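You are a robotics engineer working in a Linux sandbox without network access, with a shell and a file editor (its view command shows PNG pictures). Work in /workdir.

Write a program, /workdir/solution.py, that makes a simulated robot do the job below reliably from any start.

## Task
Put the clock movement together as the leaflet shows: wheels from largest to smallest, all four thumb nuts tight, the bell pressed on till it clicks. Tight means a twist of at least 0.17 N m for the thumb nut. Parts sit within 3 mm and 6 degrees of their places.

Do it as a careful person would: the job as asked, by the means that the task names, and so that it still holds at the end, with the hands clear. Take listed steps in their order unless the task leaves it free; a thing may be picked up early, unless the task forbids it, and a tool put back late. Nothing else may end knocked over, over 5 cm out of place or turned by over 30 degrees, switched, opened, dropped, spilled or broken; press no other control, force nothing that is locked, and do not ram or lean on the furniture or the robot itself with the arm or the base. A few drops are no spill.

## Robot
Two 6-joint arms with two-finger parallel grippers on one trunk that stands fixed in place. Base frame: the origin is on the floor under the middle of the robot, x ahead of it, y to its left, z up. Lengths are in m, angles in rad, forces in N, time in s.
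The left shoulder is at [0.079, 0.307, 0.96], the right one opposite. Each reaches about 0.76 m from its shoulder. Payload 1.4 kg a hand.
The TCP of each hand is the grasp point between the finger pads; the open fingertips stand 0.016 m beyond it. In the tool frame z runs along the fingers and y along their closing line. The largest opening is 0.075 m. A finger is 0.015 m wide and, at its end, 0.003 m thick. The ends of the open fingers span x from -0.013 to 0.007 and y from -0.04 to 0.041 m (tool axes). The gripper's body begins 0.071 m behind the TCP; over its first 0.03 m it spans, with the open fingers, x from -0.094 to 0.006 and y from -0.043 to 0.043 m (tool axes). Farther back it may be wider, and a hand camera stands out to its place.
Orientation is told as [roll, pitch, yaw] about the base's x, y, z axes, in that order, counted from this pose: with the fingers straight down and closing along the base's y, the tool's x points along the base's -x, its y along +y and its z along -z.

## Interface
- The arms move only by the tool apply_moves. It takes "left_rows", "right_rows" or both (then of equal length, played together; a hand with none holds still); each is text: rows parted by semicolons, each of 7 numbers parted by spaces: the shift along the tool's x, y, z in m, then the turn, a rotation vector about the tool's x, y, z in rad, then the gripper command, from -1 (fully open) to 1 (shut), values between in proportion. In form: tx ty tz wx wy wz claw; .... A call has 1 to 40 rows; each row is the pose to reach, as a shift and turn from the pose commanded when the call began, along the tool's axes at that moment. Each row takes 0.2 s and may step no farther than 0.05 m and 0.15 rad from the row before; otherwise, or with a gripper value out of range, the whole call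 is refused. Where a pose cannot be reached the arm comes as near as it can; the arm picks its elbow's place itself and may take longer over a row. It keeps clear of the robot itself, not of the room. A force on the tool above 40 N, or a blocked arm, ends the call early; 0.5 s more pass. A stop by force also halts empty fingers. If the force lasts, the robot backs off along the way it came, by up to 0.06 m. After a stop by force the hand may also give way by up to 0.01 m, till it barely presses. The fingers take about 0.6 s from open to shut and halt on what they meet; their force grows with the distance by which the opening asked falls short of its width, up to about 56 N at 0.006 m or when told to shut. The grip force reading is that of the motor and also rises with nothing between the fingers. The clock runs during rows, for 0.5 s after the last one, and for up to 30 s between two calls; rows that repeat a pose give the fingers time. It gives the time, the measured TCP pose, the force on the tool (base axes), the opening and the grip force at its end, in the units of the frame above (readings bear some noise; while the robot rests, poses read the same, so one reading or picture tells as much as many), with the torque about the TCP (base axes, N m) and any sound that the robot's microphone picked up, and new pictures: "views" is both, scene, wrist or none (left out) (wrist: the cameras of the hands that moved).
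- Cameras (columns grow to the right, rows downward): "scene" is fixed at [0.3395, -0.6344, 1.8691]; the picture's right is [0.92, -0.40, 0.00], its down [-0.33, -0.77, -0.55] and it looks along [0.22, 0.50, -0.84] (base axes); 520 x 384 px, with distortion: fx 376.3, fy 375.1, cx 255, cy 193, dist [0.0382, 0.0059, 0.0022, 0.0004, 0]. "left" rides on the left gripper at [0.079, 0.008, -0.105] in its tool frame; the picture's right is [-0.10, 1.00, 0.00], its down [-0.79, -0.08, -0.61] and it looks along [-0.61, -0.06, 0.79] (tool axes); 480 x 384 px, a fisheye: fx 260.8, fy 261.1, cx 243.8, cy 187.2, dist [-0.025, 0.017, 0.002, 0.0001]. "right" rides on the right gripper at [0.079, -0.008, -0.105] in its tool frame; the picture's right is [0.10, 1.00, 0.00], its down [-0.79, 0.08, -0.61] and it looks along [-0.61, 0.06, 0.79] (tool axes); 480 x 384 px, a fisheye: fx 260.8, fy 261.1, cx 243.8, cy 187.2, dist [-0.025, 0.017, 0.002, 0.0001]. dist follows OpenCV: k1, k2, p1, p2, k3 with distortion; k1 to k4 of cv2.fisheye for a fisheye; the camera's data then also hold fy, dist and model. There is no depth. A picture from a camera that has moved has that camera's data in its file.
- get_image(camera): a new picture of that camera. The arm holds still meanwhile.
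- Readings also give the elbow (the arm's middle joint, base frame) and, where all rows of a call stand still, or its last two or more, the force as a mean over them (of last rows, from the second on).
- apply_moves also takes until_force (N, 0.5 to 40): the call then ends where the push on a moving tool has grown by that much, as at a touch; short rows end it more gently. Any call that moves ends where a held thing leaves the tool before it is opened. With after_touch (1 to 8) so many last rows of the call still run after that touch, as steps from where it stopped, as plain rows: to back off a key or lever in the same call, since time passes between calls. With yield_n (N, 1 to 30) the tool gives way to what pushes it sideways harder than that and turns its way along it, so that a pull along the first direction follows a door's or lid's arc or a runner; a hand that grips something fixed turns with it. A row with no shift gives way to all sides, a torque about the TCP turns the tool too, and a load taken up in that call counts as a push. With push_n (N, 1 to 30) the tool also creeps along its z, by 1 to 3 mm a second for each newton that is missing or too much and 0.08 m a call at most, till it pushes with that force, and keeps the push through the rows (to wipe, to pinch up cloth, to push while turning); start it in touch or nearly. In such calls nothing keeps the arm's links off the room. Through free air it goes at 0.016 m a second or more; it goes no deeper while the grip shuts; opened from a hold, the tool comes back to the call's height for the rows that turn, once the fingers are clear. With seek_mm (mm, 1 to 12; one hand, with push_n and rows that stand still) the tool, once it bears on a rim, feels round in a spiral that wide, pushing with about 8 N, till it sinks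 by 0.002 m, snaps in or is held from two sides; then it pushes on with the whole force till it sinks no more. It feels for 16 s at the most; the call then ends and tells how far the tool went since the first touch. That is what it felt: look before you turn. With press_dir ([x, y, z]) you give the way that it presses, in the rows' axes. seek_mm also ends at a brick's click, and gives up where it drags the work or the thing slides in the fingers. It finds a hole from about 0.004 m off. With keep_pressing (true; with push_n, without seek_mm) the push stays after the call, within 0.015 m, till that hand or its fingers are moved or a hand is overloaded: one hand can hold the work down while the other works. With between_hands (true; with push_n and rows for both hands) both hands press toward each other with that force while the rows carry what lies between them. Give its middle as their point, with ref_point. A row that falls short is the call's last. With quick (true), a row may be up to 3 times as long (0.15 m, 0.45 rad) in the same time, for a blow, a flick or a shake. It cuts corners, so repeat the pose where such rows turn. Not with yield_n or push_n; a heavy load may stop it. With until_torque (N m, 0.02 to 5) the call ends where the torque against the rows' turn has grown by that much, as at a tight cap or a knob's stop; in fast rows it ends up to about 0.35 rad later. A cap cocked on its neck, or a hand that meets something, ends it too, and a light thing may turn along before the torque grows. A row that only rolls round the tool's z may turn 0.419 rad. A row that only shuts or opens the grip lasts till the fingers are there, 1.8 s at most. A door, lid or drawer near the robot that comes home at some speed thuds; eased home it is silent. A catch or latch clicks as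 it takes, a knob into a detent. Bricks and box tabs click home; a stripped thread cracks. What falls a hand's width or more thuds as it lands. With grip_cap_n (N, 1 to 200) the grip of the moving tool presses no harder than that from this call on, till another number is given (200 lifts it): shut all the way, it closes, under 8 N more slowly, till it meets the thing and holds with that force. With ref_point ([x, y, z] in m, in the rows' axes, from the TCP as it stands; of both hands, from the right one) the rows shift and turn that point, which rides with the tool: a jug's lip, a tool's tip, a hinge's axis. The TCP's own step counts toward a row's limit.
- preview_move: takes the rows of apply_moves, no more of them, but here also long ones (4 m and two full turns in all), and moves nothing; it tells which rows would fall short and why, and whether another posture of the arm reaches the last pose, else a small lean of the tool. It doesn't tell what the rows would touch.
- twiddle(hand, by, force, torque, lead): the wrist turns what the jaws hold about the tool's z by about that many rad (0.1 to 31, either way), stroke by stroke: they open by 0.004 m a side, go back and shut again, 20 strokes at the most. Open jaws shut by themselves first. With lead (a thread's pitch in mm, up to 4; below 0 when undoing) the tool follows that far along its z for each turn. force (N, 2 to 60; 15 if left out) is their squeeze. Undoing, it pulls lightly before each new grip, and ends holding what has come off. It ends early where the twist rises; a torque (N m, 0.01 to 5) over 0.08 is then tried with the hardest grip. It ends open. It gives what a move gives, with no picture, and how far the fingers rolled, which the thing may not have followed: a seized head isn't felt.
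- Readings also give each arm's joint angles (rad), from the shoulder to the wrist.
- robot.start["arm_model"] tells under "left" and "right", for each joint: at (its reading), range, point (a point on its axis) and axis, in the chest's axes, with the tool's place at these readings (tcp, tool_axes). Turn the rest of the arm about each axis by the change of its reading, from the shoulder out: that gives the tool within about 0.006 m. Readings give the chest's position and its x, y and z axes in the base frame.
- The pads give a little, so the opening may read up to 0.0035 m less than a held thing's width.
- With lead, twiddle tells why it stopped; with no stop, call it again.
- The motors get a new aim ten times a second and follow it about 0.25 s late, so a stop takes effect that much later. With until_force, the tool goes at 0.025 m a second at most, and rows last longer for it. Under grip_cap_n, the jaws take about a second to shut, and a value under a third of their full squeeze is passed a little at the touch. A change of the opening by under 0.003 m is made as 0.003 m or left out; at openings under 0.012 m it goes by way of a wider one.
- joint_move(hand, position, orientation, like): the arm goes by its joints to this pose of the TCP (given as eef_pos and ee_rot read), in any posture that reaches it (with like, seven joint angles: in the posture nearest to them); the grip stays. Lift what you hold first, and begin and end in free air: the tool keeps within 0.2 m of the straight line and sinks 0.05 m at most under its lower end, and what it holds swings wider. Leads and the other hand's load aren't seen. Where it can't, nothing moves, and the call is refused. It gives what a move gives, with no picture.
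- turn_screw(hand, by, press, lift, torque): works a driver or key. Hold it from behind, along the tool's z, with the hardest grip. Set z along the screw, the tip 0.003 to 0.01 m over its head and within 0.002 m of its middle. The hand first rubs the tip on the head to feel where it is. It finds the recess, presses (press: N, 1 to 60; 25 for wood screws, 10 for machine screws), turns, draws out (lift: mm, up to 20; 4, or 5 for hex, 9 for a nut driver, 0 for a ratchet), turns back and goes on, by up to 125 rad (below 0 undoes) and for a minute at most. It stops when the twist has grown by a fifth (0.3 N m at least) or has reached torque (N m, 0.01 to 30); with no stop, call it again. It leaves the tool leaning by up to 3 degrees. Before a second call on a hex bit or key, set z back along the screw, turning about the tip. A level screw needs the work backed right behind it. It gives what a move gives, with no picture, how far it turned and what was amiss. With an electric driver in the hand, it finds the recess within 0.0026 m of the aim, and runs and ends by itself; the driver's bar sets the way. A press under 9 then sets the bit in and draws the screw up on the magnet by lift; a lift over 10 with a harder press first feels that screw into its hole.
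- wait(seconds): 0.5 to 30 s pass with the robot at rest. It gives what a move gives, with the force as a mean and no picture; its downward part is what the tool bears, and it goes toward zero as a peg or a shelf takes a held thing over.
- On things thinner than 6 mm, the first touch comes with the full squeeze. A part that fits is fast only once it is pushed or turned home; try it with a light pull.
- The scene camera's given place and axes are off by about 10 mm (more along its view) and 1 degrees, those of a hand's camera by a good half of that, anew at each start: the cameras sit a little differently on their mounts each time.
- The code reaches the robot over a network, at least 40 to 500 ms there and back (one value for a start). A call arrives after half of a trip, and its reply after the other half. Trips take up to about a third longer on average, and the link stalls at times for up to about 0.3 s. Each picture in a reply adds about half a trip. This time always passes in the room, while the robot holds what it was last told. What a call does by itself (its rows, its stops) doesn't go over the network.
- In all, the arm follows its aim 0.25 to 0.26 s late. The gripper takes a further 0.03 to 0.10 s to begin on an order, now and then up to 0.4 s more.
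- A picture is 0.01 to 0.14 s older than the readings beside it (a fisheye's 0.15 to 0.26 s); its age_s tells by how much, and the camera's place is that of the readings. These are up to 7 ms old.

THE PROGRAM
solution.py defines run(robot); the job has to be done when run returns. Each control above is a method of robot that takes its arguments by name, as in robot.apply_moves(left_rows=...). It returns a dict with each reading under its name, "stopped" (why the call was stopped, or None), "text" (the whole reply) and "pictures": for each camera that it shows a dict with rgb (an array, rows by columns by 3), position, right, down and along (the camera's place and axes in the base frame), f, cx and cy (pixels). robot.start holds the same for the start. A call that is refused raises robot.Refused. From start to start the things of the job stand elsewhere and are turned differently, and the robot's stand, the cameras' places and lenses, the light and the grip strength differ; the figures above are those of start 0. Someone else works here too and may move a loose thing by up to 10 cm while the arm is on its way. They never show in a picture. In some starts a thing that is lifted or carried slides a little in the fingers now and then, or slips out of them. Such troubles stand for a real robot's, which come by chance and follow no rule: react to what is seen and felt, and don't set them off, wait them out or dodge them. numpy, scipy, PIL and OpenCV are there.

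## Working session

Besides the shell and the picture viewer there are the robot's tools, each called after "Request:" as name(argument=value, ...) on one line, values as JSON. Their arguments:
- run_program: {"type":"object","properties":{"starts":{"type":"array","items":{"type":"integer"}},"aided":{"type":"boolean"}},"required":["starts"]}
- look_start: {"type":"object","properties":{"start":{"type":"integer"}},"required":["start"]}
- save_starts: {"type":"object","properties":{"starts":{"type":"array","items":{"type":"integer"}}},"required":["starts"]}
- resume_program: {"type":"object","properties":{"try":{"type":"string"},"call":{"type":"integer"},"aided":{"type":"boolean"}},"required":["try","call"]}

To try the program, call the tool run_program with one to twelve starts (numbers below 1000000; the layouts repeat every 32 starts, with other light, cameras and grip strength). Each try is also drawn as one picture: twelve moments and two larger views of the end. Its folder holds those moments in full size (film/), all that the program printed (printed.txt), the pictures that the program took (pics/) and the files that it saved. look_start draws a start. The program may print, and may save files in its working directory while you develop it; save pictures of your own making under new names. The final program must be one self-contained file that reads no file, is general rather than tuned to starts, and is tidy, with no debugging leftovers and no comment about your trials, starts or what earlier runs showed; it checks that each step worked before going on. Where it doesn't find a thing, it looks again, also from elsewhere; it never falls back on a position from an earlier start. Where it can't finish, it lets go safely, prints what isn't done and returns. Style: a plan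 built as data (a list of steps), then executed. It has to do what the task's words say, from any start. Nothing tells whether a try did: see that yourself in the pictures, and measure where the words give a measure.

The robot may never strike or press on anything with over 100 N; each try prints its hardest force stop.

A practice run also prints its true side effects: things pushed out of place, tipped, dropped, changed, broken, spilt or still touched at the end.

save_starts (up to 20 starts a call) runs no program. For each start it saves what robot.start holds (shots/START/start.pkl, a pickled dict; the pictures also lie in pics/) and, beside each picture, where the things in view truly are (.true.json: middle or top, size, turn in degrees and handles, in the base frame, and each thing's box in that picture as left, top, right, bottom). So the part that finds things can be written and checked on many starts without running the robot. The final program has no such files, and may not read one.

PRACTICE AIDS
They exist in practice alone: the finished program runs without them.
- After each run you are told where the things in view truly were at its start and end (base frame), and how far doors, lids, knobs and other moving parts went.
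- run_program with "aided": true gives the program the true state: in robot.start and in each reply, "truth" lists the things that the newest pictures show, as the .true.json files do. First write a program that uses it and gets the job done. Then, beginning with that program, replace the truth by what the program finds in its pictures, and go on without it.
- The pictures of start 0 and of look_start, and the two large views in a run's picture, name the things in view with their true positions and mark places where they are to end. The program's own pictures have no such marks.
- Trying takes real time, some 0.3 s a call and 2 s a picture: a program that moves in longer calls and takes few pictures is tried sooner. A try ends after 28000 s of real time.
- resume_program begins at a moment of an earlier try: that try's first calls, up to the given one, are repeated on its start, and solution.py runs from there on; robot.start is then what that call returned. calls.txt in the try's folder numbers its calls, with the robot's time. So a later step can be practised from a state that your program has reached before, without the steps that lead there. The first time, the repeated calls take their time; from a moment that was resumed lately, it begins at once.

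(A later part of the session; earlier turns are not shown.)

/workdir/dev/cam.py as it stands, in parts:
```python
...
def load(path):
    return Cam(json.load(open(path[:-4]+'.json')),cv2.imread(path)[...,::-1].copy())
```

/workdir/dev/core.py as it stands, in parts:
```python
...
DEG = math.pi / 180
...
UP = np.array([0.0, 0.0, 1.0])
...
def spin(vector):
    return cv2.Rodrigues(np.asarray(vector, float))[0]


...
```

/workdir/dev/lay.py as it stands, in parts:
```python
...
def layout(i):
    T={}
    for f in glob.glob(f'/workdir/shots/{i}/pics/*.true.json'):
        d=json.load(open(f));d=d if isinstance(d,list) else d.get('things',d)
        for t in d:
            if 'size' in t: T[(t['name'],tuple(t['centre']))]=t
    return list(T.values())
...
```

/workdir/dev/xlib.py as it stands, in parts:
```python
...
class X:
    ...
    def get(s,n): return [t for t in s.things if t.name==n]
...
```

```bash
cd /workdir; python - <<'E'
import pickle,numpy as np
L=pickle.load(open('runs/011_start12/log.pkl','rb'));last=None
for i,(n,k,o) in enumerate(L):
    ks=[q for q in o if 'hardest' in q]
    v=o[ks[0]] if ks else None
    if v!=last:
        print(i,n,ks,v);last=v
        for j in range(max(0,i-2),i+2):
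            p=L[j][2];print('  ',j,p.get('left_eef_pos'),p.get('left_ee_rot'),p.get('left_contact_force'),p.get('left_joint angles'),p.get('left_elbow'),p.get('stopped'))
print([(i,o['heard']) for i,(n,k,o) in enumerate(L) if 'heard' in o]);print([(i,o['stopped'][:70],o['left_eef_pos'],L[i-1][2]['left_eef_pos']) for i,(n,k,o) in enumerate(L) if o.get('stopped')])
E
grep -n -E 'SLIP|MOVED|=====|^lift|^grip' runs/011_start12/log.txt | cut -c1-150 | head -70
```

```text
38 apply_moves ['hardest press of base, trunk or arm so far'] 39 N
   36 [0.465, 0.2313, 0.9074] [-0.009, -0.12, -0.112] [0.5, 0.0, -0.3] [0.162, 0.625, 0.0, 1.276, 1.121, 1.569, 0.051] [0.232, 0.2721, 1.1739] stopped in row 4 (left hand): the arm was blocked (forearm on something outside); the commanded pose is now the measured one
   37 [0.4634, 0.3336, 0.8514] [-0.005, -0.155, 0.136] [0.4, -0.4, -0.8] [-0.087, 0.613, 0.0, 1.522, 0.852, 1.574, 0.049] [0.2309, 0.315, 1.176] stopped in row 8 (left hand): the arm was blocked (forearm on something outside); the commanded pose is now the measured one
   38 [0.483, 0.3367, 0.8301] [-0.031, -0.222, 0.143] [2.3, -1.6, -1.3] [-0.099, 0.656, 0.0, 1.543, 0.721, 1.55, 0.042] [0.2399, 0.318, 1.1689] stopped in row 8 (left hand): the arm was blocked (forearm on something outside); the commanded pose is now the measured one
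   39 [0.4849, 0.3377, 0.827] [-0.028, -0.232, 0.152] [-1.5, -0.8, -0.1] [-0.099, 0.656, 0.0, 1.555, 0.696, 1.555, 0.051] [0.2399, 0.318, 1.1689] stopped in row 14 (left hand): the arm was blocked (forearm on something outside); the commanded pose is now the measured one
43 apply_moves ['hardest press of base, trunk or arm so far'] 42 N
   41 [0.4556, 0.3331, 0.8471] [-0.023, -0.087, 0.147] [-1.4, -1.4, -3.3] [-0.098, 0.651, 0.0, 1.48, 0.92, 1.553, 0.049] [0.239, 0.317, 1.1701] None
   42 [0.4493, 0.3292, 0.8764] [-0.016, -0.035, 0.138] [1.0, -0.5, 1.0] [-0.087, 0.648, 0.0, 1.374, 1.086, 1.557, 0.051] [0.2378, 0.316, 1.1711] stopped in row 3 (left hand): the arm was blocked; the commanded pose is now the measured one
   43 [0.4847, 0.3341, 0.8489] [-0.021, -0.236, 0.136] [0.0, -0.9, 0.1] [-0.089, 0.623, 0.0, 1.517, 0.766, 1.56, 0.047] [0.233, 0.3151, 1.174] stopped in row 7 (left hand): the arm was blocked (forearm on something outside); the commanded pose is now the measured one
   44 [0.4864, 0.3357, 0.8476] [-0.016, -0.244, 0.139] [0.0, -1.8, 0.4] [-0.089, 0.623, 0.0, 1.524, 0.749, 1.567, 0.049] [0.233, 0.316, 1.1741] stopped in row 8 (left hand): the arm was blocked (forearm on something outside); the commanded pose is now the measured one
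44 apply_moves ['hardest press of base, trunk or arm so far'] 43 N
   42 [0.4493, 0.3292, 0.8764] [-0.016, -0.035, 0.138] [1.0, -0.5, 1.0] [-0.087, 0.648, 0.0, 1.374, 1.086, 1.557, 0.051] [0.2378, 0.316, 1.1711] stopped in row 3 (left hand): the arm was blocked; the commanded pose is now the measured one
   43 [0.4847, 0.3341, 0.8489] [-0.021, -0.236, 0.136] [0.0, -0.9, 0.1] [-0.089, 0.623, 0.0, 1.517, 0.766, 1.56, 0.047] [0.233, 0.3151, 1.174] stopped in row 7 (left hand): the arm was blocked (forearm on something outside); the commanded pose is now the measured one
   44 [0.4864, 0.3357, 0.8476] [-0.016, -0.244, 0.139] [0.0, -1.8, 0.4] [-0.089, 0.623, 0.0, 1.524, 0.749, 1.567, 0.049] [0.233, 0.316, 1.1741] stopped in row 8 (left hand): the arm was blocked (forearm on something outside); the commanded pose is now the measured one
   45 [0.487, 0.3361, 0.8467] [-0.014, -0.248, 0.145] [-2.6, -2.1, 0.2] [-0.089, 0.623, 0.0, 1.527, 0.744, 1.571, 0.054] [0.233, 0.316, 1.1741] stopped in row 8 (left hand): the arm was blocked (forearm on something outside); the commanded pose is now the measured one
46 apply_moves ['hardest press of base, trunk or arm so far'] 46 N
   44 [0.4864, 0.3357, 0.8476] [-0.016, -0.244, 0.139] [0.0, -1.8, 0.4] [-0.089, 0.623, 0.0, 1.524, 0.749, 1.567, 0.049] [0.233, 0.316, 1.1741] stopped in row 8 (left hand): the arm was blocked (forearm on something outside); the commanded pose is now the measured one
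   45 [0.487, 0.3361, 0.8467] [-0.014, -0.248, 0.145] [-2.6, -2.1, 0.2] [-0.089, 0.623, 0.0, 1.527, 0.744, 1.571, 0.054] [0.233, 0.316, 1.1741] stopped in row 8 (left hand): the arm was blocked (forearm on something outside); the commanded pose is now the measured one
   46 [0.4867, 0.3362, 0.8462] [-0.012, -0.248, 0.147] [-1.1, -1.1, 0.2] [-0.089, 0.623, 0.0, 1.529, 0.742, 1.574, 0.056] [0.233, 0.316, 1.1741] stopped in row 9 (left hand): the arm was blocked (forearm on something outside); the commanded pose is now the measured one
   47 [0.4869, 0.3356, 0.8463] [-0.014, -0.248, 0.145] [-0.7, -1.7, 0.4] [-0.089, 0.623, 0.0, 1.529, 0.742, 1.571, 0.054] [0.233, 0.315, 1.1739] None
61 get_image [] None
   59 [0.3909, 0.0802, 0.8739] [-0.035, -0.234, -0.794] [-0.6, 0.0, -0.1] [0.574, 0.494, 0.0, 1.616, 0.81, 1.485, -0.215] [0.182, 0.221, 1.1921] None
   60 [0.3911, 0.08, 0.8741] [-0.039, -0.235, -0.796] [-2.1, 1.2, -1.6] [0.572, 0.496, 0.0, 1.614, 0.81, 1.482, -0.216] [0.182, 0.221, 1.1921] None
   61 None None None None None None
   62 [0.3898, 0.08, 0.8742] [-0.038, -0.232, -0.8] [0.3, 0.0, -0.5] [0.574, 0.494, 0.0, 1.614, 0.815, 1.482, -0.22] [0.182, 0.221, 1.1921] None
62 apply_moves ['hardest press of base, trunk or arm so far'] 46 N
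   60 [0.3911, 0.08, 0.8741] [-0.039, -0.235, -0.796] [-2.1, 1.2, -1.6] [0.572, 0.496, 0.0, 1.614, 0.81, 1.482, -0.216] [0.182, 0.221, 1.1921] None
   61 None None None None None None
   62 [0.3898, 0.08, 0.8742] [-0.038, -0.232, -0.8] [0.3, 0.0, -0.5] [0.574, 0.494, 0.0, 1.614, 0.815, 1.482, -0.22] [0.182, 0.221, 1.1921] None
   63 [0.3913, 0.0806, 0.8742] [-0.033, -0.236, -0.805] [0.4, -0.7, -0.5] [0.574, 0.494, 0.0, 1.614, 0.812, 1.485, -0.225] [0.182, 0.221, 1.1921] None
66 get_image [] None
   64 [0.391, 0.0798, 0.8741] [-0.035, -0.236, -0.806] [-0.7, -0.4, -0.7] [0.574, 0.494, 0.0, 1.614, 0.81, 1.484, -0.227] [0.182, 0.221, 1.1921] None
   65 [0.3911, 0.0807, 0.8742] [-0.031, -0.236, -0.811] [0.7, -0.9, -0.9] [0.574, 0.494, 0.0, 1.614, 0.812, 1.485, -0.23] [0.182, 0.221, 1.1921] None
   66 None None None None None None
   67 [0.3887, 0.0817, 0.8667] [-0.038, -0.211, -0.81] [-0.5, 0.2, -0.7] [0.574, 0.515, 0.0, 1.614, 0.817, 1.484, -0.23] [0.1858, 0.2181, 1.1901] None
67 apply_moves ['hardest press of base, trunk or arm so far'] 46 N
   65 [0.3911, 0.0807, 0.8742] [-0.031, -0.236, -0.811] [0.7, -0.9, -0.9] [0.574, 0.494, 0.0, 1.614, 0.812, 1.485, -0.23] [0.182, 0.221, 1.1921] None
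   66 None None None None None None
   67 [0.3887, 0.0817, 0.8667] [-0.038, -0.211, -0.81] [-0.5, 0.2, -0.7] [0.574, 0.515, 0.0, 1.614, 0.817, 1.484, -0.23] [0.1858, 0.2181, 1.1901] None
   68 [0.3884, 0.0818, 0.8655] [-0.04, -0.208, -0.81] [-1.5, -0.1, 0.2] [0.576, 0.518, 0.0, 1.614, 0.815, 1.485, -0.23] [0.186, 0.218, 1.189] None
73 get_image [] None
   71 [0.3897, 0.0799, 0.8612] [-0.041, -0.208, -0.812] [-1.2, 1.4, -0.4] [0.578, 0.531, 0.0, 1.611, 0.806, 1.484, -0.23] [0.1891, 0.2161, 1.188] None
   72 [0.3897, 0.0797, 0.8582] [-0.04, -0.204, -0.811] [0.2, 0.0, 0.7] [0.578, 0.539, 0.0, 1.611, 0.803, 1.484, -0.23] [0.1899, 0.2151, 1.187] None
   73 None None None None None None
   74 [0.3905, 0.0791, 0.8343] [-0.038, -0.216, -0.798] [-0.8, -0.3, 2.8] [0.578, 0.565, 0.0, 1.672, 0.7, 1.485, -0.216] [0.195, 0.2119, 1.183] None
74 apply_moves ['hardest press of base, trunk or arm so far'] 46 N
   72 [0.3897, 0.0797, 0.8582] [-0.04, -0.204, -0.811] [0.2, 0.0, 0.7] [0.578, 0.539, 0.0, 1.611, 0.803, 1.484, -0.23] [0.1899, 0.2151, 1.187] None
   73 None None None None None None
   74 [0.3905, 0.0791, 0.8343] [-0.038, -0.216, -0.798] [-0.8, -0.3, 2.8] [0.578, 0.565, 0.0, 1.672, 0.7, 1.485, -0.216] [0.195, 0.2119, 1.183] None
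   75 [0.3902, 0.0791, 0.8315] [-0.038, -0.218, -0.798] [0.3, 0.0, 3.0] [0.578, 0.569, 0.0, 1.681, 0.688, 1.485, -0.216] [0.1959, 0.211, 1.1831] None
77 get_image [] None
   75 [0.3902, 0.0791, 0.8315] [-0.038, -0.218, -0.798] [0.3, 0.0, 3.0] [0.578, 0.569, 0.0, 1.681, 0.688, 1.485, -0.216] [0.1959, 0.211, 1.1831] None
   76 [0.3903, 0.0788, 0.8306] [-0.039, -0.22, -0.798] [0.3, 0.0, 5.8] [0.578, 0.569, 0.0, 1.682, 0.682, 1.487, -0.215] [0.1959, 0.211, 1.1819] None
   77 None None None None None None
   78 [0.3914, 0.0785, 0.8305] [-0.038, -0.223, -0.794] [-0.2, 0.6, 2.6] [0.578, 0.569, 0.0, 1.682, 0.679, 1.485, -0.213] [0.1959, 0.211, 1.1819] None
78 apply_moves ['hardest press of base, trunk or arm so far'] 46 N
   76 [0.3903, 0.0788, 0.8306] [-0.039, -0.22, -0.798] [0.3, 0.0, 5.8] [0.578, 0.569, 0.0, 1.682, 0.682, 1.487, -0.215] [0.1959, 0.211, 1.1819] None
   77 None None None None None None
   78 [0.3914, 0.0785, 0.8305] [-0.038, -0.223, -0.794] [-0.2, 0.6, 2.6] [0.578, 0.569, 0.0, 1.682, 0.679, 1.485, -0.213] [0.1959, 0.211, 1.1819] None
   79 [0.3933, 0.087, 0.8737] [-0.04, -0.208, -0.78] [0.2, -1.0, -1.7] [0.557, 0.513, 0.0, 1.588, 0.846, 1.485, -0.218] [0.187, 0.2212, 1.1901] None
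92 get_image [] None
   90 [0.4161, 0.1043, 0.8779] [0.028, -0.152, -2.037] [-0.3, 0.8, -0.8] [0.548, 0.539, 0.0, 1.527, 1.035, 1.422, -1.482] [0.1929, 0.219, 1.1868] None
   91 [0.4156, 0.1041, 0.8778] [0.026, -0.153, -2.04] [1.2, -0.8, 0.0] [0.55, 0.539, 0.0, 1.529, 1.037, 1.421, -1.485] [0.1929, 0.219, 1.1868] None
   92 None None None None None None
   93 [0.4156, 0.1039, 0.8776] [0.026, -0.155, -2.04] [-0.1, 0.1, -1.0] [0.548, 0.539, 0.0, 1.529, 1.035, 1.417, -1.487] [0.1929, 0.219, 1.1868] None
93 apply_moves ['hardest press of base, trunk or arm so far'] 46 N
   91 [0.4156, 0.1041, 0.8778] [0.026, -0.153, -2.04] [1.2, -0.8, 0.0] [0.55, 0.539, 0.0, 1.529, 1.037, 1.421, -1.485] [0.1929, 0.219, 1.1868] None
   92 None None None None None None
   93 [0.4156, 0.1039, 0.8776] [0.026, -0.155, -2.04] [-0.1, 0.1, -1.0] [0.548, 0.539, 0.0, 1.529, 1.035, 1.417, -1.487] [0.1929, 0.219, 1.1868] None
   94 [0.4137, 0.1043, 0.8777] [0.021, -0.153, -2.04] [-1.0, 0.5, -1.3] [0.55, 0.539, 0.0, 1.527, 1.042, 1.419, -1.487] [0.1929, 0.219, 1.1868] None
97 get_image [] None
   95 [0.4164, 0.1039, 0.8782] [0.03, -0.152, -2.039] [-0.2, 1.1, -0.9] [0.55, 0.539, 0.0, 1.527, 1.033, 1.422, -1.484] [0.1929, 0.219, 1.1868] None
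   96 [0.4155, 0.1044, 0.8781] [0.026, -0.152, -2.039] [-0.3, -0.5, -0.9] [0.548, 0.539, 0.0, 1.527, 1.037, 1.421, -1.484] [0.1929, 0.219, 1.1868] None
   97 None None None None None None
   98 [0.4127, 0.1049, 0.8675] [-0.002, -0.15, -2.035] [-1.9, 1.0, -0.2] [0.552, 0.567, 0.0, 1.527, 1.037, 1.421, -1.484] [0.1981, 0.2151, 1.183] None
98 apply_moves ['hardest press of base, trunk or arm so far'] 46 N
   96 [0.4155, 0.1044, 0.8781] [0.026, -0.152, -2.039] [-0.3, -0.5, -0.9] [0.548, 0.539, 0.0, 1.527, 1.037, 1.421, -1.484] [0.1929, 0.219, 1.1868] None
   97 None None None None None None
   98 [0.4127, 0.1049, 0.8675] [-0.002, -0.15, -2.035] [-1.9, 1.0, -0.2] [0.552, 0.567, 0.0, 1.527, 1.037, 1.421, -1.484] [0.1981, 0.2151, 1.183] None
   99 [0.4129, 0.1051, 0.8661] [-0.003, -0.15, -2.035] [-0.9, 1.3, -1.0] [0.55, 0.571, 0.0, 1.527, 1.035, 1.421, -1.484] [0.1979, 0.2149, 1.1821] None
102 get_image [] None
   100 [0.4129, 0.1048, 0.863] [-0.009, -0.15, -2.035] [-1.2, 0.5, -0.8] [0.55, 0.578, 0.0, 1.525, 1.033, 1.419, -1.484] [0.2001, 0.214, 1.1811] None
   101 [0.4126, 0.1046, 0.8615] [-0.012, -0.152, -2.035] [-0.5, 0.3, -0.5] [0.552, 0.581, 0.0, 1.525, 1.033, 1.419, -1.484] [0.2011, 0.214, 1.1811] None
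   102 None None None None None None
   103 [0.4132, 0.1045, 0.8344] [0.009, -0.152, -2.026] [-0.5, 0.3, 3.0] [0.552, 0.602, 0.0, 1.609, 0.908, 1.421, -1.473] [0.2042, 0.2109, 1.1779] None
103 apply_moves ['hardest press of base, trunk or arm so far'] 46 N
   101 [0.4126, 0.1046, 0.8615] [-0.012, -0.152, -2.035] [-0.5, 0.3, -0.5] [0.552, 0.581, 0.0, 1.525, 1.033, 1.419, -1.484] [0.2011, 0.214, 1.1811] None
   102 None None None None None None
   103 [0.4132, 0.1045, 0.8344] [0.009, -0.152, -2.026] [-0.5, 0.3, 3.0] [0.552, 0.602, 0.0, 1.609, 0.908, 1.421, -1.473] [0.2042, 0.2109, 1.1779] None
   104 [0.4129, 0.1042, 0.8343] [0.009, -0.152, -2.028] [0.0, 0.1, 5.4] [0.553, 0.602, 0.0, 1.609, 0.906, 1.421, -1.471] [0.2042, 0.2109, 1.1779] None
105 get_image [] None
   103 [0.4132, 0.1045, 0.8344] [0.009, -0.152, -2.026] [-0.5, 0.3, 3.0] [0.552, 0.602, 0.0, 1.609, 0.908, 1.421, -1.473] [0.2042, 0.2109, 1.1779] None
   104 [0.4129, 0.1042, 0.8343] [0.009, -0.152, -2.028] [0.0, 0.1, 5.4] [0.553, 0.602, 0.0, 1.609, 0.906, 1.421, -1.471] [0.2042, 0.2109, 1.1779] None
   105 None None None None None None
   106 [0.4143, 0.104, 0.8331] [0.016, -0.152, -2.026] [0.2, 0.2, 2.8] [0.552, 0.602, 0.0, 1.614, 0.894, 1.421, -1.473] [0.2042, 0.2109, 1.1779] None
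106 apply_moves ['hardest press of base, trunk or arm so far'] 46 N
   104 [0.4129, 0.1042, 0.8343] [0.009, -0.152, -2.028] [0.0, 0.1, 5.4] [0.553, 0.602, 0.0, 1.609, 0.906, 1.421, -1.471] [0.2042, 0.2109, 1.1779] None
   105 None None None None None None
   106 [0.4143, 0.104, 0.8331] [0.016, -0.152, -2.026] [0.2, 0.2, 2.8] [0.552, 0.602, 0.0, 1.614, 0.894, 1.421, -1.473] [0.2042, 0.2109, 1.1779] None
   107 [0.417, 0.1111, 0.8766] [0.005, -0.15, -2.011] [1.0, -0.8, -1.9] [0.532, 0.553, 0.0, 1.51, 1.059, 1.422, -1.475] [0.197, 0.219, 1.185] None
119 get_image [] None
   117 [0.3964, 0.1223, 0.8821] [-0.012, -0.194, -0.683] [-1.1, 0.3, -0.4] [0.487, 0.454, 0.0, 1.642, 0.857, 1.522, -0.192] [0.1801, 0.2369, 1.197] None
   118 [0.3962, 0.1228, 0.8822] [-0.01, -0.192, -0.683] [0.3, -0.3, 0.1] [0.485, 0.454, 0.0, 1.642, 0.859, 1.524, -0.192] [0.1801, 0.2369, 1.197] None
   119 None None None None None None
   120 [0.3944, 0.1243, 0.8728] [-0.016, -0.167, -0.681] [-1.5, 0.0, 0.0] [0.485, 0.48, 0.0, 1.644, 0.857, 1.522, -0.192] [0.185, 0.2341, 1.1939] None
120 apply_moves ['hardest press of base, trunk or arm so far'] 46 N
   118 [0.3962, 0.1228, 0.8822] [-0.01, -0.192, -0.683] [0.3, -0.3, 0.1] [0.485, 0.454, 0.0, 1.642, 0.859, 1.524, -0.192] [0.1801, 0.2369, 1.197] None
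   119 None None None None None None
   120 [0.3944, 0.1243, 0.8728] [-0.016, -0.167, -0.681] [-1.5, 0.0, 0.0] [0.485, 0.48, 0.0, 1.644, 0.857, 1.522, -0.192] [0.185, 0.2341, 1.1939] None
   121 [0.3937, 0.1239, 0.8704] [-0.016, -0.162, -0.682] [-0.9, 0.0, -0.4] [0.487, 0.485, 0.0, 1.644, 0.857, 1.524, -0.192] [0.186, 0.2329, 1.1939] None
124 get_image [] None
   122 [0.3943, 0.124, 0.8691] [-0.017, -0.162, -0.681] [-1.3, 0.8, 0.3] [0.485, 0.489, 0.0, 1.644, 0.853, 1.522, -0.192] [0.187, 0.2331, 1.193] None
   123 [0.3944, 0.1236, 0.8658] [-0.019, -0.155, -0.68] [-0.8, 0.8, -0.2] [0.487, 0.499, 0.0, 1.642, 0.852, 1.522, -0.192] [0.1891, 0.2321, 1.192] None
   124 None None None None None None
   125 [0.3952, 0.1235, 0.8381] [-0.017, -0.16, -0.681] [-0.2, -0.2, 2.3] [0.485, 0.538, 0.0, 1.7, 0.75, 1.524, -0.192] [0.1969, 0.2271, 1.187] None
125 apply_moves ['hardest press of base, trunk or arm so far'] 46 N
   123 [0.3944, 0.1236, 0.8658] [-0.019, -0.155, -0.68] [-0.8, 0.8, -0.2] [0.487, 0.499, 0.0, 1.642, 0.852, 1.522, -0.192] [0.1891, 0.2321, 1.192] None
   124 None None None None None None
   125 [0.3952, 0.1235, 0.8381] [-0.017, -0.16, -0.681] [-0.2, -0.2, 2.3] [0.485, 0.538, 0.0, 1.7, 0.75, 1.524, -0.192] [0.1969, 0.2271, 1.187] None
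   126 [0.3952, 0.1234, 0.8379] [-0.017, -0.16, -0.681] [-0.1, -0.4, 6.0] [0.487, 0.538, 0.0, 1.7, 0.749, 1.524, -0.192] [0.1969, 0.2271, 1.187] None
127 get_image [] None
   125 [0.3952, 0.1235, 0.8381] [-0.017, -0.16, -0.681] [-0.2, -0.2, 2.3] [0.485, 0.538, 0.0, 1.7, 0.75, 1.524, -0.192] [0.1969, 0.2271, 1.187] None
< truncated lines 123-265 >
...1, 0.238, 1.179] None
229 apply_moves ['hardest press of base, trunk or arm so far'] 46 N
   227 [0.4448, 0.1416, 0.8907] [-0.019, -0.174, -0.328] [-2.3, 0.9, 3.8] [0.38, 0.6, 0.0, 1.382, 0.984, 1.562, 0.052] [0.2169, 0.2368, 1.1781] None
   228 None None None None None None
   229 [0.4451, 0.1413, 0.8931] [-0.021, -0.181, -0.328] [3.3, -2.0, -0.1] [0.38, 0.593, 0.0, 1.384, 0.983, 1.56, 0.052] [0.2161, 0.238, 1.179] None
   230 [0.4416, 0.1424, 0.8941] [-0.028, -0.188, -0.323] [0.3, -0.3, 0.6] [0.379, 0.569, 0.0, 1.417, 0.965, 1.553, 0.054] [0.211, 0.2399, 1.1819] None
235 get_image [] None
   233 [0.4414, 0.1425, 0.8907] [-0.026, -0.18, -0.323] [-1.3, 1.5, 2.3] [0.379, 0.579, 0.0, 1.414, 0.967, 1.553, 0.054] [0.2129, 0.239, 1.1809] None
   234 [0.4414, 0.1423, 0.8906] [-0.026, -0.18, -0.325] [-1.4, 0.1, 4.1] [0.379, 0.579, 0.0, 1.414, 0.967, 1.553, 0.054] [0.2129, 0.239, 1.1809] None
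   235 None None None None None None
   236 [0.4418, 0.1428, 0.8929] [-0.028, -0.183, -0.323] [1.5, -0.9, -0.6] [0.377, 0.576, 0.0, 1.412, 0.969, 1.553, 0.054] [0.2119, 0.2401, 1.1811] None
236 apply_moves ['hardest press of base, trunk or arm so far'] 46 N
   234 [0.4414, 0.1423, 0.8906] [-0.026, -0.18, -0.325] [-1.4, 0.1, 4.1] [0.379, 0.579, 0.0, 1.414, 0.967, 1.553, 0.054] [0.2129, 0.239, 1.1809] None
   235 None None None None None None
   236 [0.4418, 0.1428, 0.8929] [-0.028, -0.183, -0.323] [1.5, -0.9, -0.6] [0.377, 0.576, 0.0, 1.412, 0.969, 1.553, 0.054] [0.2119, 0.2401, 1.1811] None
   237 [0.4443, 0.1428, 0.8953] [-0.026, -0.19, -0.323] [1.4, 0.0, -0.8] [0.377, 0.576, 0.0, 1.401, 0.974, 1.555, 0.054] [0.2119, 0.2401, 1.1811] None
241 get_image [] None
   239 [0.4442, 0.1434, 0.8953] [-0.024, -0.189, -0.323] [0.2, 0.3, 0.1] [0.375, 0.576, 0.0, 1.4, 0.976, 1.557, 0.052] [0.212, 0.24, 1.181] None
   240 [0.4443, 0.1437, 0.8953] [-0.019, -0.189, -0.324] [0.2, -0.2, -1.0] [0.377, 0.576, 0.0, 1.4, 0.976, 1.56, 0.051] [0.212, 0.24, 1.181] None
   241 None None None None None None
   242 [0.4441, 0.1445, 0.8914] [-0.019, -0.178, -0.323] [-1.9, -0.4, 1.1] [0.375, 0.588, 0.0, 1.4, 0.976, 1.56, 0.051] [0.215, 0.2391, 1.1801] None
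242 apply_moves ['hardest press of base, trunk or arm so far'] 46 N
   240 [0.4443, 0.1437, 0.8953] [-0.019, -0.189, -0.324] [0.2, -0.2, -1.0] [0.377, 0.576, 0.0, 1.4, 0.976, 1.56, 0.051] [0.212, 0.24, 1.181] None
   241 None None None None None None
   242 [0.4441, 0.1445, 0.8914] [-0.019, -0.178, -0.323] [-1.9, -0.4, 1.1] [0.375, 0.588, 0.0, 1.4, 0.976, 1.56, 0.051] [0.215, 0.2391, 1.1801] None
   243 [0.444, 0.1441, 0.8911] [-0.019, -0.178, -0.323] [-1.9, 0.4, 3.0] [0.375, 0.588, 0.0, 1.398, 0.976, 1.56, 0.051] [0.215, 0.2391, 1.1801] None
246 get_image [] None
   244 [0.444, 0.1439, 0.8908] [-0.019, -0.173, -0.325] [-1.8, 0.9, 4.1] [0.377, 0.593, 0.0, 1.391, 0.983, 1.56, 0.051] [0.2159, 0.2379, 1.179] None
   245 [0.444, 0.1438, 0.8907] [-0.019, -0.173, -0.325] [-1.2, -0.3, 4.1] [0.377, 0.593, 0.0, 1.391, 0.983, 1.56, 0.051] [0.2159, 0.2379, 1.179] None
   246 None None None None None None
   247 [0.444, 0.1441, 0.8938] [-0.021, -0.18, -0.323] [3.1, -1.6, -0.5] [0.375, 0.586, 0.0, 1.393, 0.984, 1.559, 0.051] [0.2139, 0.2391, 1.1798] None
247 apply_moves ['hardest press of base, trunk or arm so far'] 46 N
   245 [0.444, 0.1438, 0.8907] [-0.019, -0.173, -0.325] [-1.2, -0.3, 4.1] [0.377, 0.593, 0.0, 1.391, 0.983, 1.56, 0.051] [0.2159, 0.2379, 1.179] None
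   246 None None None None None None
   247 [0.444, 0.1441, 0.8938] [-0.021, -0.18, -0.323] [3.1, -1.6, -0.5] [0.375, 0.586, 0.0, 1.393, 0.984, 1.559, 0.051] [0.2139, 0.2391, 1.1798] None
   248 [0.442, 0.1421, 0.895] [-0.026, -0.185, -0.32] [-1.4, 0.5, -0.2] [0.379, 0.574, 0.0, 1.405, 0.976, 1.555, 0.058] [0.212, 0.239, 1.1822] None
253 get_image [] None
   251 [0.4433, 0.14, 0.8966] [-0.035, -0.19, -0.33] [0.4, -0.2, -1.0] [0.38, 0.574, 0.0, 1.398, 0.976, 1.545, 0.049] [0.2119, 0.2391, 1.182] None
   252 [0.4421, 0.1417, 0.8963] [-0.031, -0.185, -0.33] [2.2, -0.6, -0.1] [0.379, 0.574, 0.0, 1.401, 0.979, 1.55, 0.047] [0.212, 0.24, 1.182] None
   253 None None None None None None
   254 [0.4428, 0.1409, 0.8965] [-0.035, -0.19, -0.333] [0.9, 0.0, -0.5] [0.379, 0.574, 0.0, 1.4, 0.977, 1.545, 0.044] [0.212, 0.24, 1.182] None
254 apply_moves ['hardest press of base, trunk or arm so far'] 46 N
   252 [0.4421, 0.1417, 0.8963] [-0.031, -0.185, -0.33] [2.2, -0.6, -0.1] [0.379, 0.574, 0.0, 1.401, 0.979, 1.55, 0.047] [0.212, 0.24, 1.182] None
   253 None None None None None None
   254 [0.4428, 0.1409, 0.8965] [-0.035, -0.19, -0.333] [0.9, 0.0, -0.5] [0.379, 0.574, 0.0, 1.4, 0.977, 1.545, 0.044] [0.212, 0.24, 1.182] None
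   255 [0.4428, 0.14, 0.8961] [-0.035, -0.19, -0.335] [-2.7, 1.1, -1.3] [0.38, 0.574, 0.0, 1.4, 0.976, 1.545, 0.044] [0.2122, 0.2389, 1.1821] None
258 get_image [] None
   256 [0.4435, 0.1411, 0.8963] [-0.03, -0.192, -0.335] [0.1, 0.3, -0.3] [0.38, 0.574, 0.0, 1.4, 0.974, 1.55, 0.044] [0.2122, 0.2389, 1.1821] None
   257 [0.4435, 0.1403, 0.8964] [-0.033, -0.194, -0.339] [0.1, 0.0, -0.1] [0.38, 0.574, 0.0, 1.401, 0.972, 1.545, 0.04] [0.2122, 0.2389, 1.1821] None
   258 None None None None None None
   259 [0.4426, 0.1411, 0.8911] [-0.034, -0.178, -0.339] [-2.7, 1.9, 1.0] [0.379, 0.586, 0.0, 1.401, 0.974, 1.545, 0.04] [0.214, 0.2378, 1.18] None
259 apply_moves ['hardest press of base, trunk or arm so far'] 46 N
   257 [0.4435, 0.1403, 0.8964] [-0.033, -0.194, -0.339] [0.1, 0.0, -0.1] [0.38, 0.574, 0.0, 1.401, 0.972, 1.545, 0.04] [0.2122, 0.2389, 1.1821] None
   258 None None None None None None
   259 [0.4426, 0.1411, 0.8911] [-0.034, -0.178, -0.339] [-2.7, 1.9, 1.0] [0.379, 0.586, 0.0, 1.401, 0.974, 1.545, 0.04] [0.214, 0.2378, 1.18] None
   260 [0.4427, 0.1415, 0.891] [-0.034, -0.178, -0.339] [-1.1, 0.7, 1.9] [0.379, 0.588, 0.0, 1.401, 0.974, 1.545, 0.04] [0.215, 0.239, 1.1799] None
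263 get_image [] None
   261 [0.4426, 0.1409, 0.891] [-0.034, -0.178, -0.339] [1.9, 0.7, 3.6] [0.38, 0.588, 0.0, 1.401, 0.974, 1.545, 0.04] [0.214, 0.238, 1.1801] None
   262 [0.4426, 0.1409, 0.8907] [-0.031, -0.175, -0.339] [-1.9, 1.4, 4.0] [0.38, 0.592, 0.0, 1.396, 0.977, 1.546, 0.04] [0.2149, 0.238, 1.1789] None
   263 None None None None None None
   264 [0.4425, 0.1408, 0.8949] [-0.03, -0.183, -0.34] [3.4, -1.6, -0.6] [0.38, 0.579, 0.0, 1.396, 0.981, 1.548, 0.04] [0.2131, 0.2391, 1.1811] None
264 apply_moves ['hardest press of base, trunk or arm so far'] 46 N
   262 [0.4426, 0.1409, 0.8907] [-0.031, -0.175, -0.339] [-1.9, 1.4, 4.0] [0.38, 0.592, 0.0, 1.396, 0.977, 1.546, 0.04] [0.2149, 0.238, 1.1789] None
   263 None None None None None None
   264 [0.4425, 0.1408, 0.8949] [-0.03, -0.183, -0.34] [3.4, -1.6, -0.6] [0.38, 0.579, 0.0, 1.396, 0.981, 1.548, 0.04] [0.2131, 0.2391, 1.1811] None
   265 [0.4473, 0.1413, 0.8969] [-0.024, -0.192, -0.323] [-0.9, 0.6, -1.0] [0.379, 0.586, 0.0, 1.379, 0.983, 1.557, 0.056] [0.2141, 0.239, 1.18] None
270 get_image [] None
   268 [0.4459, 0.1409, 0.8909] [-0.023, -0.176, -0.323] [-1.8, 0.8, 3.7] [0.38, 0.602, 0.0, 1.377, 0.984, 1.559, 0.056] [0.2171, 0.2372, 1.1782] None
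   269 [0.4462, 0.1415, 0.8907] [-0.025, -0.174, -0.321] [-1.9, -0.3, 4.4] [0.377, 0.604, 0.0, 1.377, 0.984, 1.557, 0.056] [0.2181, 0.2371, 1.1771] None
   270 None None None None None None
   271 [0.4467, 0.1414, 0.8941] [-0.025, -0.183, -0.321] [2.1, -0.2, -0.6] [0.377, 0.595, 0.0, 1.375, 0.988, 1.557, 0.056] [0.2161, 0.2381, 1.178] None
271 apply_moves ['hardest press of base, trunk or arm so far'] 46 N
   269 [0.4462, 0.1415, 0.8907] [-0.025, -0.174, -0.321] [-1.9, -0.3, 4.4] [0.377, 0.604, 0.0, 1.377, 0.984, 1.557, 0.056] [0.2181, 0.2371, 1.1771] None
   270 None None None None None None
   271 [0.4467, 0.1414, 0.8941] [-0.025, -0.183, -0.321] [2.1, -0.2, -0.6] [0.377, 0.595, 0.0, 1.375, 0.988, 1.557, 0.056] [0.2161, 0.2381, 1.178] None
   272 [0.44, 0.1433, 0.8935] [-0.031, -0.185, -0.319] [-1.0, 0.4, -1.0] [0.377, 0.565, 0.0, 1.426, 0.963, 1.55, 0.056] [0.2102, 0.2409, 1.1829] None
279 get_image [] None
   277 [0.4402, 0.1441, 0.8814] [-0.023, -0.162, -0.321] [-0.8, 1.1, -0.7] [0.377, 0.599, 0.0, 1.422, 0.958, 1.557, 0.054] [0.2171, 0.2379, 1.1781] None
   278 [0.4405, 0.1443, 0.8791] [-0.024, -0.159, -0.321] [-0.6, 0.2, -0.1] [0.377, 0.604, 0.0, 1.422, 0.956, 1.555, 0.054] [0.218, 0.2379, 1.1771] None
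   279 None None None None None None
   280 [0.4415, 0.1438, 0.8348] [-0.021, -0.155, -0.321] [-1.6, 0.7, 4.0] [0.377, 0.661, 0.0, 1.511, 0.813, 1.559, 0.056] [0.2289, 0.2331, 1.1678] None
280 apply_moves ['hardest press of base, trunk or arm so far'] 46 N
   278 [0.4405, 0.1443, 0.8791] [-0.024, -0.159, -0.321] [-0.6, 0.2, -0.1] [0.377, 0.604, 0.0, 1.422, 0.956, 1.555, 0.054] [0.218, 0.2379, 1.1771] None
   279 None None None None None None
   280 [0.4415, 0.1438, 0.8348] [-0.021, -0.155, -0.321] [-1.6, 0.7, 4.0] [0.377, 0.661, 0.0, 1.511, 0.813, 1.559, 0.056] [0.2289, 0.2331, 1.1678] None
   281 None None None None None None
281 get_image [] None
   279 None None None None None None
   280 [0.4415, 0.1438, 0.8348] [-0.021, -0.155, -0.321] [-1.6, 0.7, 4.0] [0.377, 0.661, 0.0, 1.511, 0.813, 1.559, 0.056] [0.2289, 0.2331, 1.1678] None
   281 None None None None None None
   282 [0.4468, 0.1425, 0.8331] [-0.023, -0.181, -0.319] [0.1, -0.7, 0.0] [0.377, 0.661, 0.0, 1.518, 0.78, 1.559, 0.056] [0.2289, 0.2331, 1.1678] None
282 apply_moves ['hardest press of base, trunk or arm so far'] 46 N
   280 [0.4415, 0.1438, 0.8348] [-0.021, -0.155, -0.321] [-1.6, 0.7, 4.0] [0.377, 0.661, 0.0, 1.511, 0.813, 1.559, 0.056] [0.2289, 0.2331, 1.1678] None
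   281 None None None None None None
   282 [0.4468, 0.1425, 0.8331] [-0.023, -0.181, -0.319] [0.1, -0.7, 0.0] [0.377, 0.661, 0.0, 1.518, 0.78, 1.559, 0.056] [0.2289, 0.2331, 1.1678] None
   283 [0.4491, 0.1523, 0.8744] [-0.019, -0.171, -0.306] [1.4, -0.6, -2.0] [0.354, 0.618, 0.0, 1.421, 0.932, 1.559, 0.047] [0.2219, 0.24, 1.175] None
[]
[(35, 'stopped in row 10 (left hand): the arm was blocked; the commanded pose', [0.4656, 0.2085, 0.9258], [0.4038, 0.0457, 0.8725]), (36, 'stopped in row 4 (left hand): the arm was blocked (forearm on somethin', [0.465, 0.2313, 0.9074], [0.4656, 0.2085, 0.9258]), (37, 'stopped in row 8 (left hand): the arm was blocked (forearm on somethin', [0.4634, 0.3336, 0.8514], [0.465, 0.2313, 0.9074]), (38, 'stopped in row 8 (left hand): the arm was blocked (forearm on somethin', [0.483, 0.3367, 0.8301], [0.4634, 0.3336, 0.8514]), (39, 'stopped in row 14 (left hand): the arm was blocked (forearm on somethi', [0.4849, 0.3377, 0.827], [0.483, 0.3367, 0.8301]), (42, 'stopped in row 3 (left hand): the arm was blocked; the commanded pose ', [0.4493, 0.3292, 0.8764], [0.4556, 0.3331, 0.8471]), (43, 'stopped in row 7 (left hand): the arm was blocked (forearm on somethin', [0.4847, 0.3341, 0.8489], [0.4493, 0.3292, 0.8764]), (44, 'stopped in row 8 (left hand): the arm was blocked (forearm on somethin', [0.4864, 0.3357, 0.8476], [0.4847, 0.3341, 0.8489]), (45, 'stopped in row 8 (left hand): the arm was blocked (forearm on somethin', [0.487, 0.3361, 0.8467], [0.4864, 0.3357, 0.8476]), (46, 'stopped in row 9 (left hand): the arm was blocked (forearm on somethin', [0.4867, 0.3362, 0.8462], [0.487, 0.3361, 0.8467])]
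16:===== spring barrel [ 12.8    8.     7.98 -35.71  20.3   10.32]
23:grip 13 err [ 0.68 -0.39  1.34] lag [ 0.  2. -2.  1. -0.  2.] F [1.5, -0.3, -0.8] M [-0.04, 0.0, 0.02] open 0.0127 50.6  
27:lift 14 err [0. 0. 0.] lag [ -0. -28.  -9.   7.   0.   0.] F [-0.5, -0.1, -2.5] M [0.02, 0.0, 0.03] open 0.0127 49.9  
65:===== large wheel [ 12.41   8.    17.28 -47.84  22.63   7.55]
76:grip 40 err [ 26.09 -88.83  19.27] lag [ 0.  0. -0.  0. -2. -2.] F [-1.0, -1.3, -0.3] M [0.02, 0.0, 0.07] open 0.0 38.8  {'the left forearm leant o
80:lift 41 err [0. 0. 0.] lag [  3. -55. -35. -56.  -0.   1.] F [-1.4, -1.4, -3.3] M [-0.02, 0.13, 0.0] open 0.0 39.0  {'the left forearm leant on som
81:SLIPPED [([0.46, 0.424, 0.788], -111.0, 0, [0.768, 0.808])]
92:grip 47 err [ 28.2  -90.32  39.02] lag [ 1. -0.  1. -1. -2. -1.] F [-0.7, -1.7, 0.4] M [0.03, 0.05, 0.03] open 0.0 39.1  {'the left forearm leant o
96:lift 48 err [0. 0. 0.] lag [-10. -34. -17.  -8.   1.   0.] F [-2.1, -0.7, -0.8] M [-0.03, 0.1, 0.06] open 0.0 38.5  {'the left forearm leant on som
97:SLIPPED [([0.46, 0.424, 0.788], -111.0, 0, [0.768, 0.808])]
106:grip 53 err [ 0.48 -0.69 -0.44] lag [-21. -16.  12.   9.  -3.  -4.] F [1.0, 0.0, 0.1] M [0.0, 0.03, 0.0] open 0.0127 50.6  {'hardest press of base
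110:lift 54 err [0. 0. 0.] lag [-23. -30.  -7.  17.  -4.  -4.] F [0.2, -1.3, -1.7] M [0.03, 0.01, 0.0] open 0.0127 49.8  {'hardest press of base, trun
153:===== middle wheel [  10.44    8.     -2.62 -118.73   24.95    7.2 ]
162:grip 84 err [ 0.81 -0.19 -0.06] lag [-25. -14.   4.  14.  -4.  -9.] F [0.6, 0.0, 0.3] M [-0.02, 0.01, 0.0] open 0.0122 50.2  {'hardest press of ba
166:lift 85 err [0. 0. 0.] lag [-25. -27.  -8.  16.  -2.  -8.] F [-2.2, 1.2, -1.1] M [-0.03, -0.01, -0.01] open 0.0122 49.6  {'hardest press of base, 
206:===== small wheel [ 12.41   8.   -13.19 -42.13  29.68   8.57]
213:grip 111 err [ 0.3  -0.4  -0.58] lag [-26. -12.  -3.  14.   0.  -7.] F [-0.6, 0.6, -0.3] M [0.0, -0.02, 0.0] open 0.0127 50.0  {'hardest press of 
217:lift 112 err [0. 0. 0.] lag [-28. -25. -13.  24.   0.  -9.] F [-0.6, -0.1, -1.8] M [-0.01, -0.04, 0.0] open 0.0127 49.8  {'hardest press of base, 
250:===== blued pillar [ 12.8    8.    21.85 -26.49  22.68   9.89]
257:grip 133 err [0.41 0.98 0.95] lag [-23. -15.   7.  13.  -5.  -3.] F [-1.1, -0.7, -0.4] M [0.0, -0.02, 0.01] open 0.0143 49.4  {'hardest press of b
261:lift 134 err [0. 0. 0.] lag [-21. -33.  -3.  15.  -5.  -3.] F [0.3, -0.2, -0.9] M [0.03, -0.02, 0.02] open 0.0143 49.8  {'hardest press of base, t
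289:===== blued pillar [ 12.8    8.    14.4  -42.08  20.81   9.86]
296:grip 152 err [1.14 0.57 1.92] lag [-23. -15.   5.  15.  -3.  -3.] F [-1.7, -0.3, -0.1] M [0.01, 0.0, 0.04] open 0.014 50.0  {'hardest press of bas
300:lift 153 err [0. 0. 0.] lag [-23. -28.  -8.  19.  -4.  -6.] F [-0.4, -0.5, -0.6] M [0.02, -0.03, 0.03] open 0.014 50.0  {'hardest press of base, t
309:  MOVED IN HAND
327:===== blued pillar [ 12.8    8.     5.12 -35.65  19.5    8.37]
334:grip 169 err [ 1.23 -0.83  0.14] lag [-24. -22.   9.  15.   0.  -5.] F [-0.9, 0.2, -0.4] M [-0.05, 0.0, -0.01] open 0.0138 50.4  {'hardest press o
338:lift 170 err [0. 0. 0.] lag [-29. -29.  -8.  23.  -6. -12.] F [-0.1, 0.2, -1.4] M [-0.01, -0.06, 0.02] open 0.0138 50.2  {'hardest press of base, 
369:  MOVED IN HAND
374:  MOVED IN HAND
380:===== blued pillar [ 12.8    8.    -5.91 -21.6   25.61  10.21]
387:grip 196 err [ 0.59 -0.23  0.15] lag [-27. -15.  -4.  22.  -1.  -9.] F [-0.9, 1.0, 0.5] M [-0.01, 0.01, 0.06] open 0.0138 50.1  {'hardest press of
391:lift 197 err [0. 0. 0.] lag [-31. -21. -18.  27.  -3. -12.] F [0.1, 0.4, -1.1] M [0.03, -0.02, 0.02] open 0.0138 50.0  {'hardest press of base, tr
526:  MOVED IN HAND
```

```bash
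cd /workdir; python - <<'E'
import pickle,cv2,numpy as np,glob
L=pickle.load(open('runs/011_start12/log.pkl','rb'))
for i in (35,36,40,47): print(i,[l for l in L[i][2]['text'].split('\n') if 'leant' in l or 'stopped' in l],L[i][2]['left_joint angles'])
print(L[34][2]['left_joint angles'])
fs=sorted(glob.glob('runs/011_start12/film/*'));print(fs[:4])
ims=[cv2.imread(f) for f in fs[:3]]+[cv2.imread('shots/12/pics/000_scene.png')]
ims=[cv2.resize(i,(780,576)) for i in ims]
cv2.imwrite('tmp/m.png',np.vstack([np.hstack(ims[:2]),np.hstack(ims[2:])]))
E
```

```text
35 ['the left forearm leant on something, up to 13 N', 'stopped in row 10 (left hand): the arm was blocked; the commanded pose is now the measured one'] [0.215, 0.639, 0.0, 1.183, 1.196, 1.566, 0.051]
36 ['the left forearm leant on something, up to 13 N', 'stopped in row 4 (left hand): the arm was blocked (forearm on something outside); the commanded pose is now the measured one'] [0.162, 0.625, 0.0, 1.276, 1.121, 1.569, 0.051]
40 ['the left forearm leant on something, up to 4 N'] [-0.099, 0.658, 0.0, 1.555, 0.696, 1.553, 0.049]
47 ['the left forearm leant on something, up to 5 N'] [-0.089, 0.623, 0.0, 1.529, 0.742, 1.571, 0.054]
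[0.625, 0.686, 0.0, 1.314, 0.991, 1.555, 0.052]
['runs/011_start12/film/00_0s.png', 'runs/011_start12/film/01_25s.png', 'runs/011_start12/film/02_64s.png', 'runs/011_start12/film/03_90s.png']
```

View /workdir/tmp/m.png

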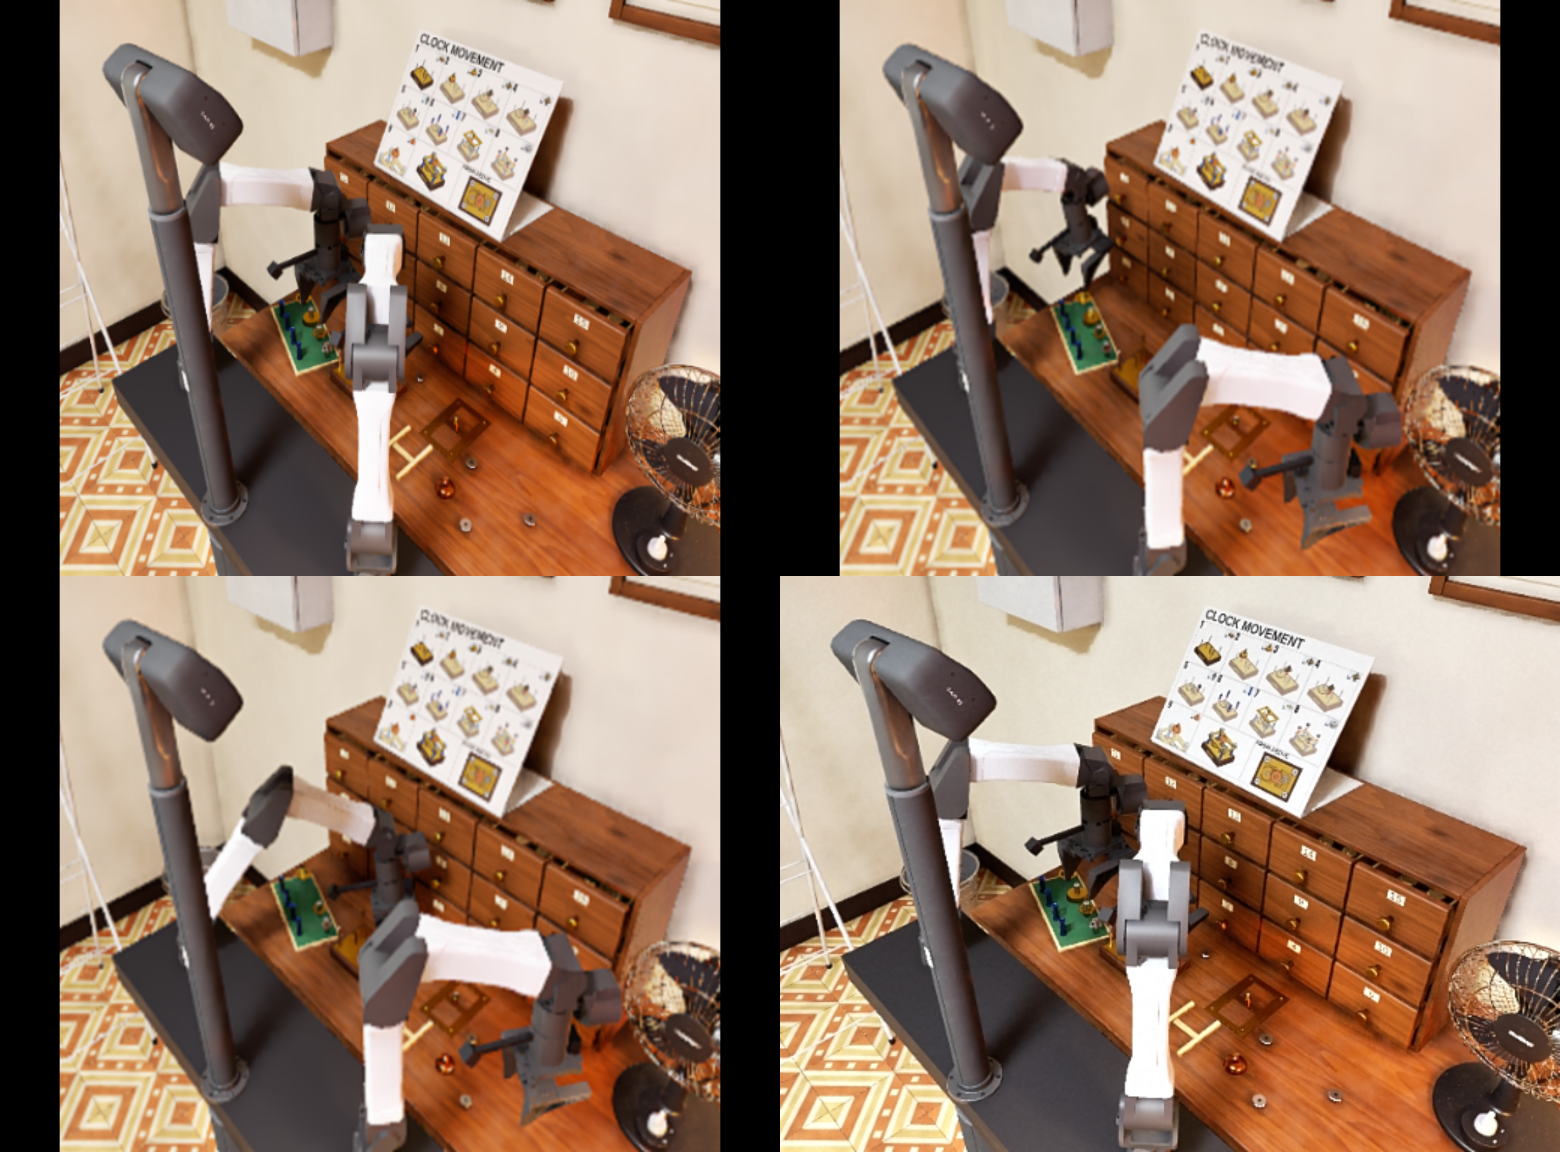

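```bash
cd /workdir/dev; cat > /tmp/a.py <<'E'
import sys;sys.path.insert(0,'/workdir/dev')
from lay import *
import collections
parts=('spring barrel','large wheel','middle wheel','small wheel','blued pillar','thumb nut','copper bell','clock back plate','clock front plate','green baize board','plate rest')
names=collections.Counter()
for i in range(32):
    T=layout(i);D=[t for t in T if 'drawer' in t['name']]
    for t in T:
        if t['name'] not in parts and 'drawer' not in t['name']: names[t['name']]+=1
    if i in(12,):
        for t in D[:16]: print(t)
    ext=[]
    for t in T:
        if t['name'] in parts:
            c=np.array(t['centre'][:2]);h=np.array(t['size'][:2])/2;R=spin(UP*t['yaw']*DEG)[:2,:2]
            ext+=[(c+R@(h*k))[0] for k in ([1,1],[1,-1],[-1,-1],[-1,1])] if h[0]>.03 else [c[0]-h[0],c[0]+h[0]]
    H=np.array([h['at'] if isinstance(h,dict) else h for t in D for h in t.get('handles',[])]) if D else []
    print(i,len(D),'parts x %.3f..%.3f'%(min(ext),max(ext)),('knob x %.3f..%.3f y %.2f..%.2f z'%(H[:,0].min(),H[:,0].max(),H[:,1].min(),H[:,1].max()),sorted(set(H[:,2].round(2))),set(t['yaw'] for t in D)) if len(H) else '')
print(names)
E
python /tmp/a.py 2>&1 | cut -c1-260 | sed 's/np.float64//g'
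```

```text
0 0 parts x 0.407..0.687 
1 0 parts x 0.314..0.547 
2 0 parts x 0.347..0.685 
3 0 parts x 0.404..0.712 
4 0 parts x 0.305..0.592 
5 0 parts x 0.299..0.598 
6 0 parts x 0.296..0.569 
7 0 parts x 0.358..0.634 
8 0 parts x 0.366..0.646 
9 0 parts x 0.399..0.699 
10 0 parts x 0.455..0.739 
11 0 parts x 0.303..0.582 
12 0 parts x 0.282..0.545 
13 0 parts x 0.358..0.669 
14 0 parts x 0.413..0.661 
15 0 parts x 0.388..0.652 
16 0 parts x 0.381..0.622 
17 0 parts x 0.355..0.641 
18 0 parts x 0.356..0.630 
19 0 parts x 0.311..0.604 
20 0 parts x 0.438..0.736 
21 0 parts x 0.356..0.632 
22 0 parts x 0.407..0.684 
23 0 parts x 0.316..0.579 
24 0 parts x 0.315..0.546 
25 0 parts x 0.296..0.572 
26 0 parts x 0.298..0.624 
27 0 parts x 0.351..0.678 
28 0 parts x 0.408..0.707 
29 0 parts x 0.373..0.678 
30 0 parts x 0.350..0.689 
31 0 parts x 0.308..0.586 
Counter()
```

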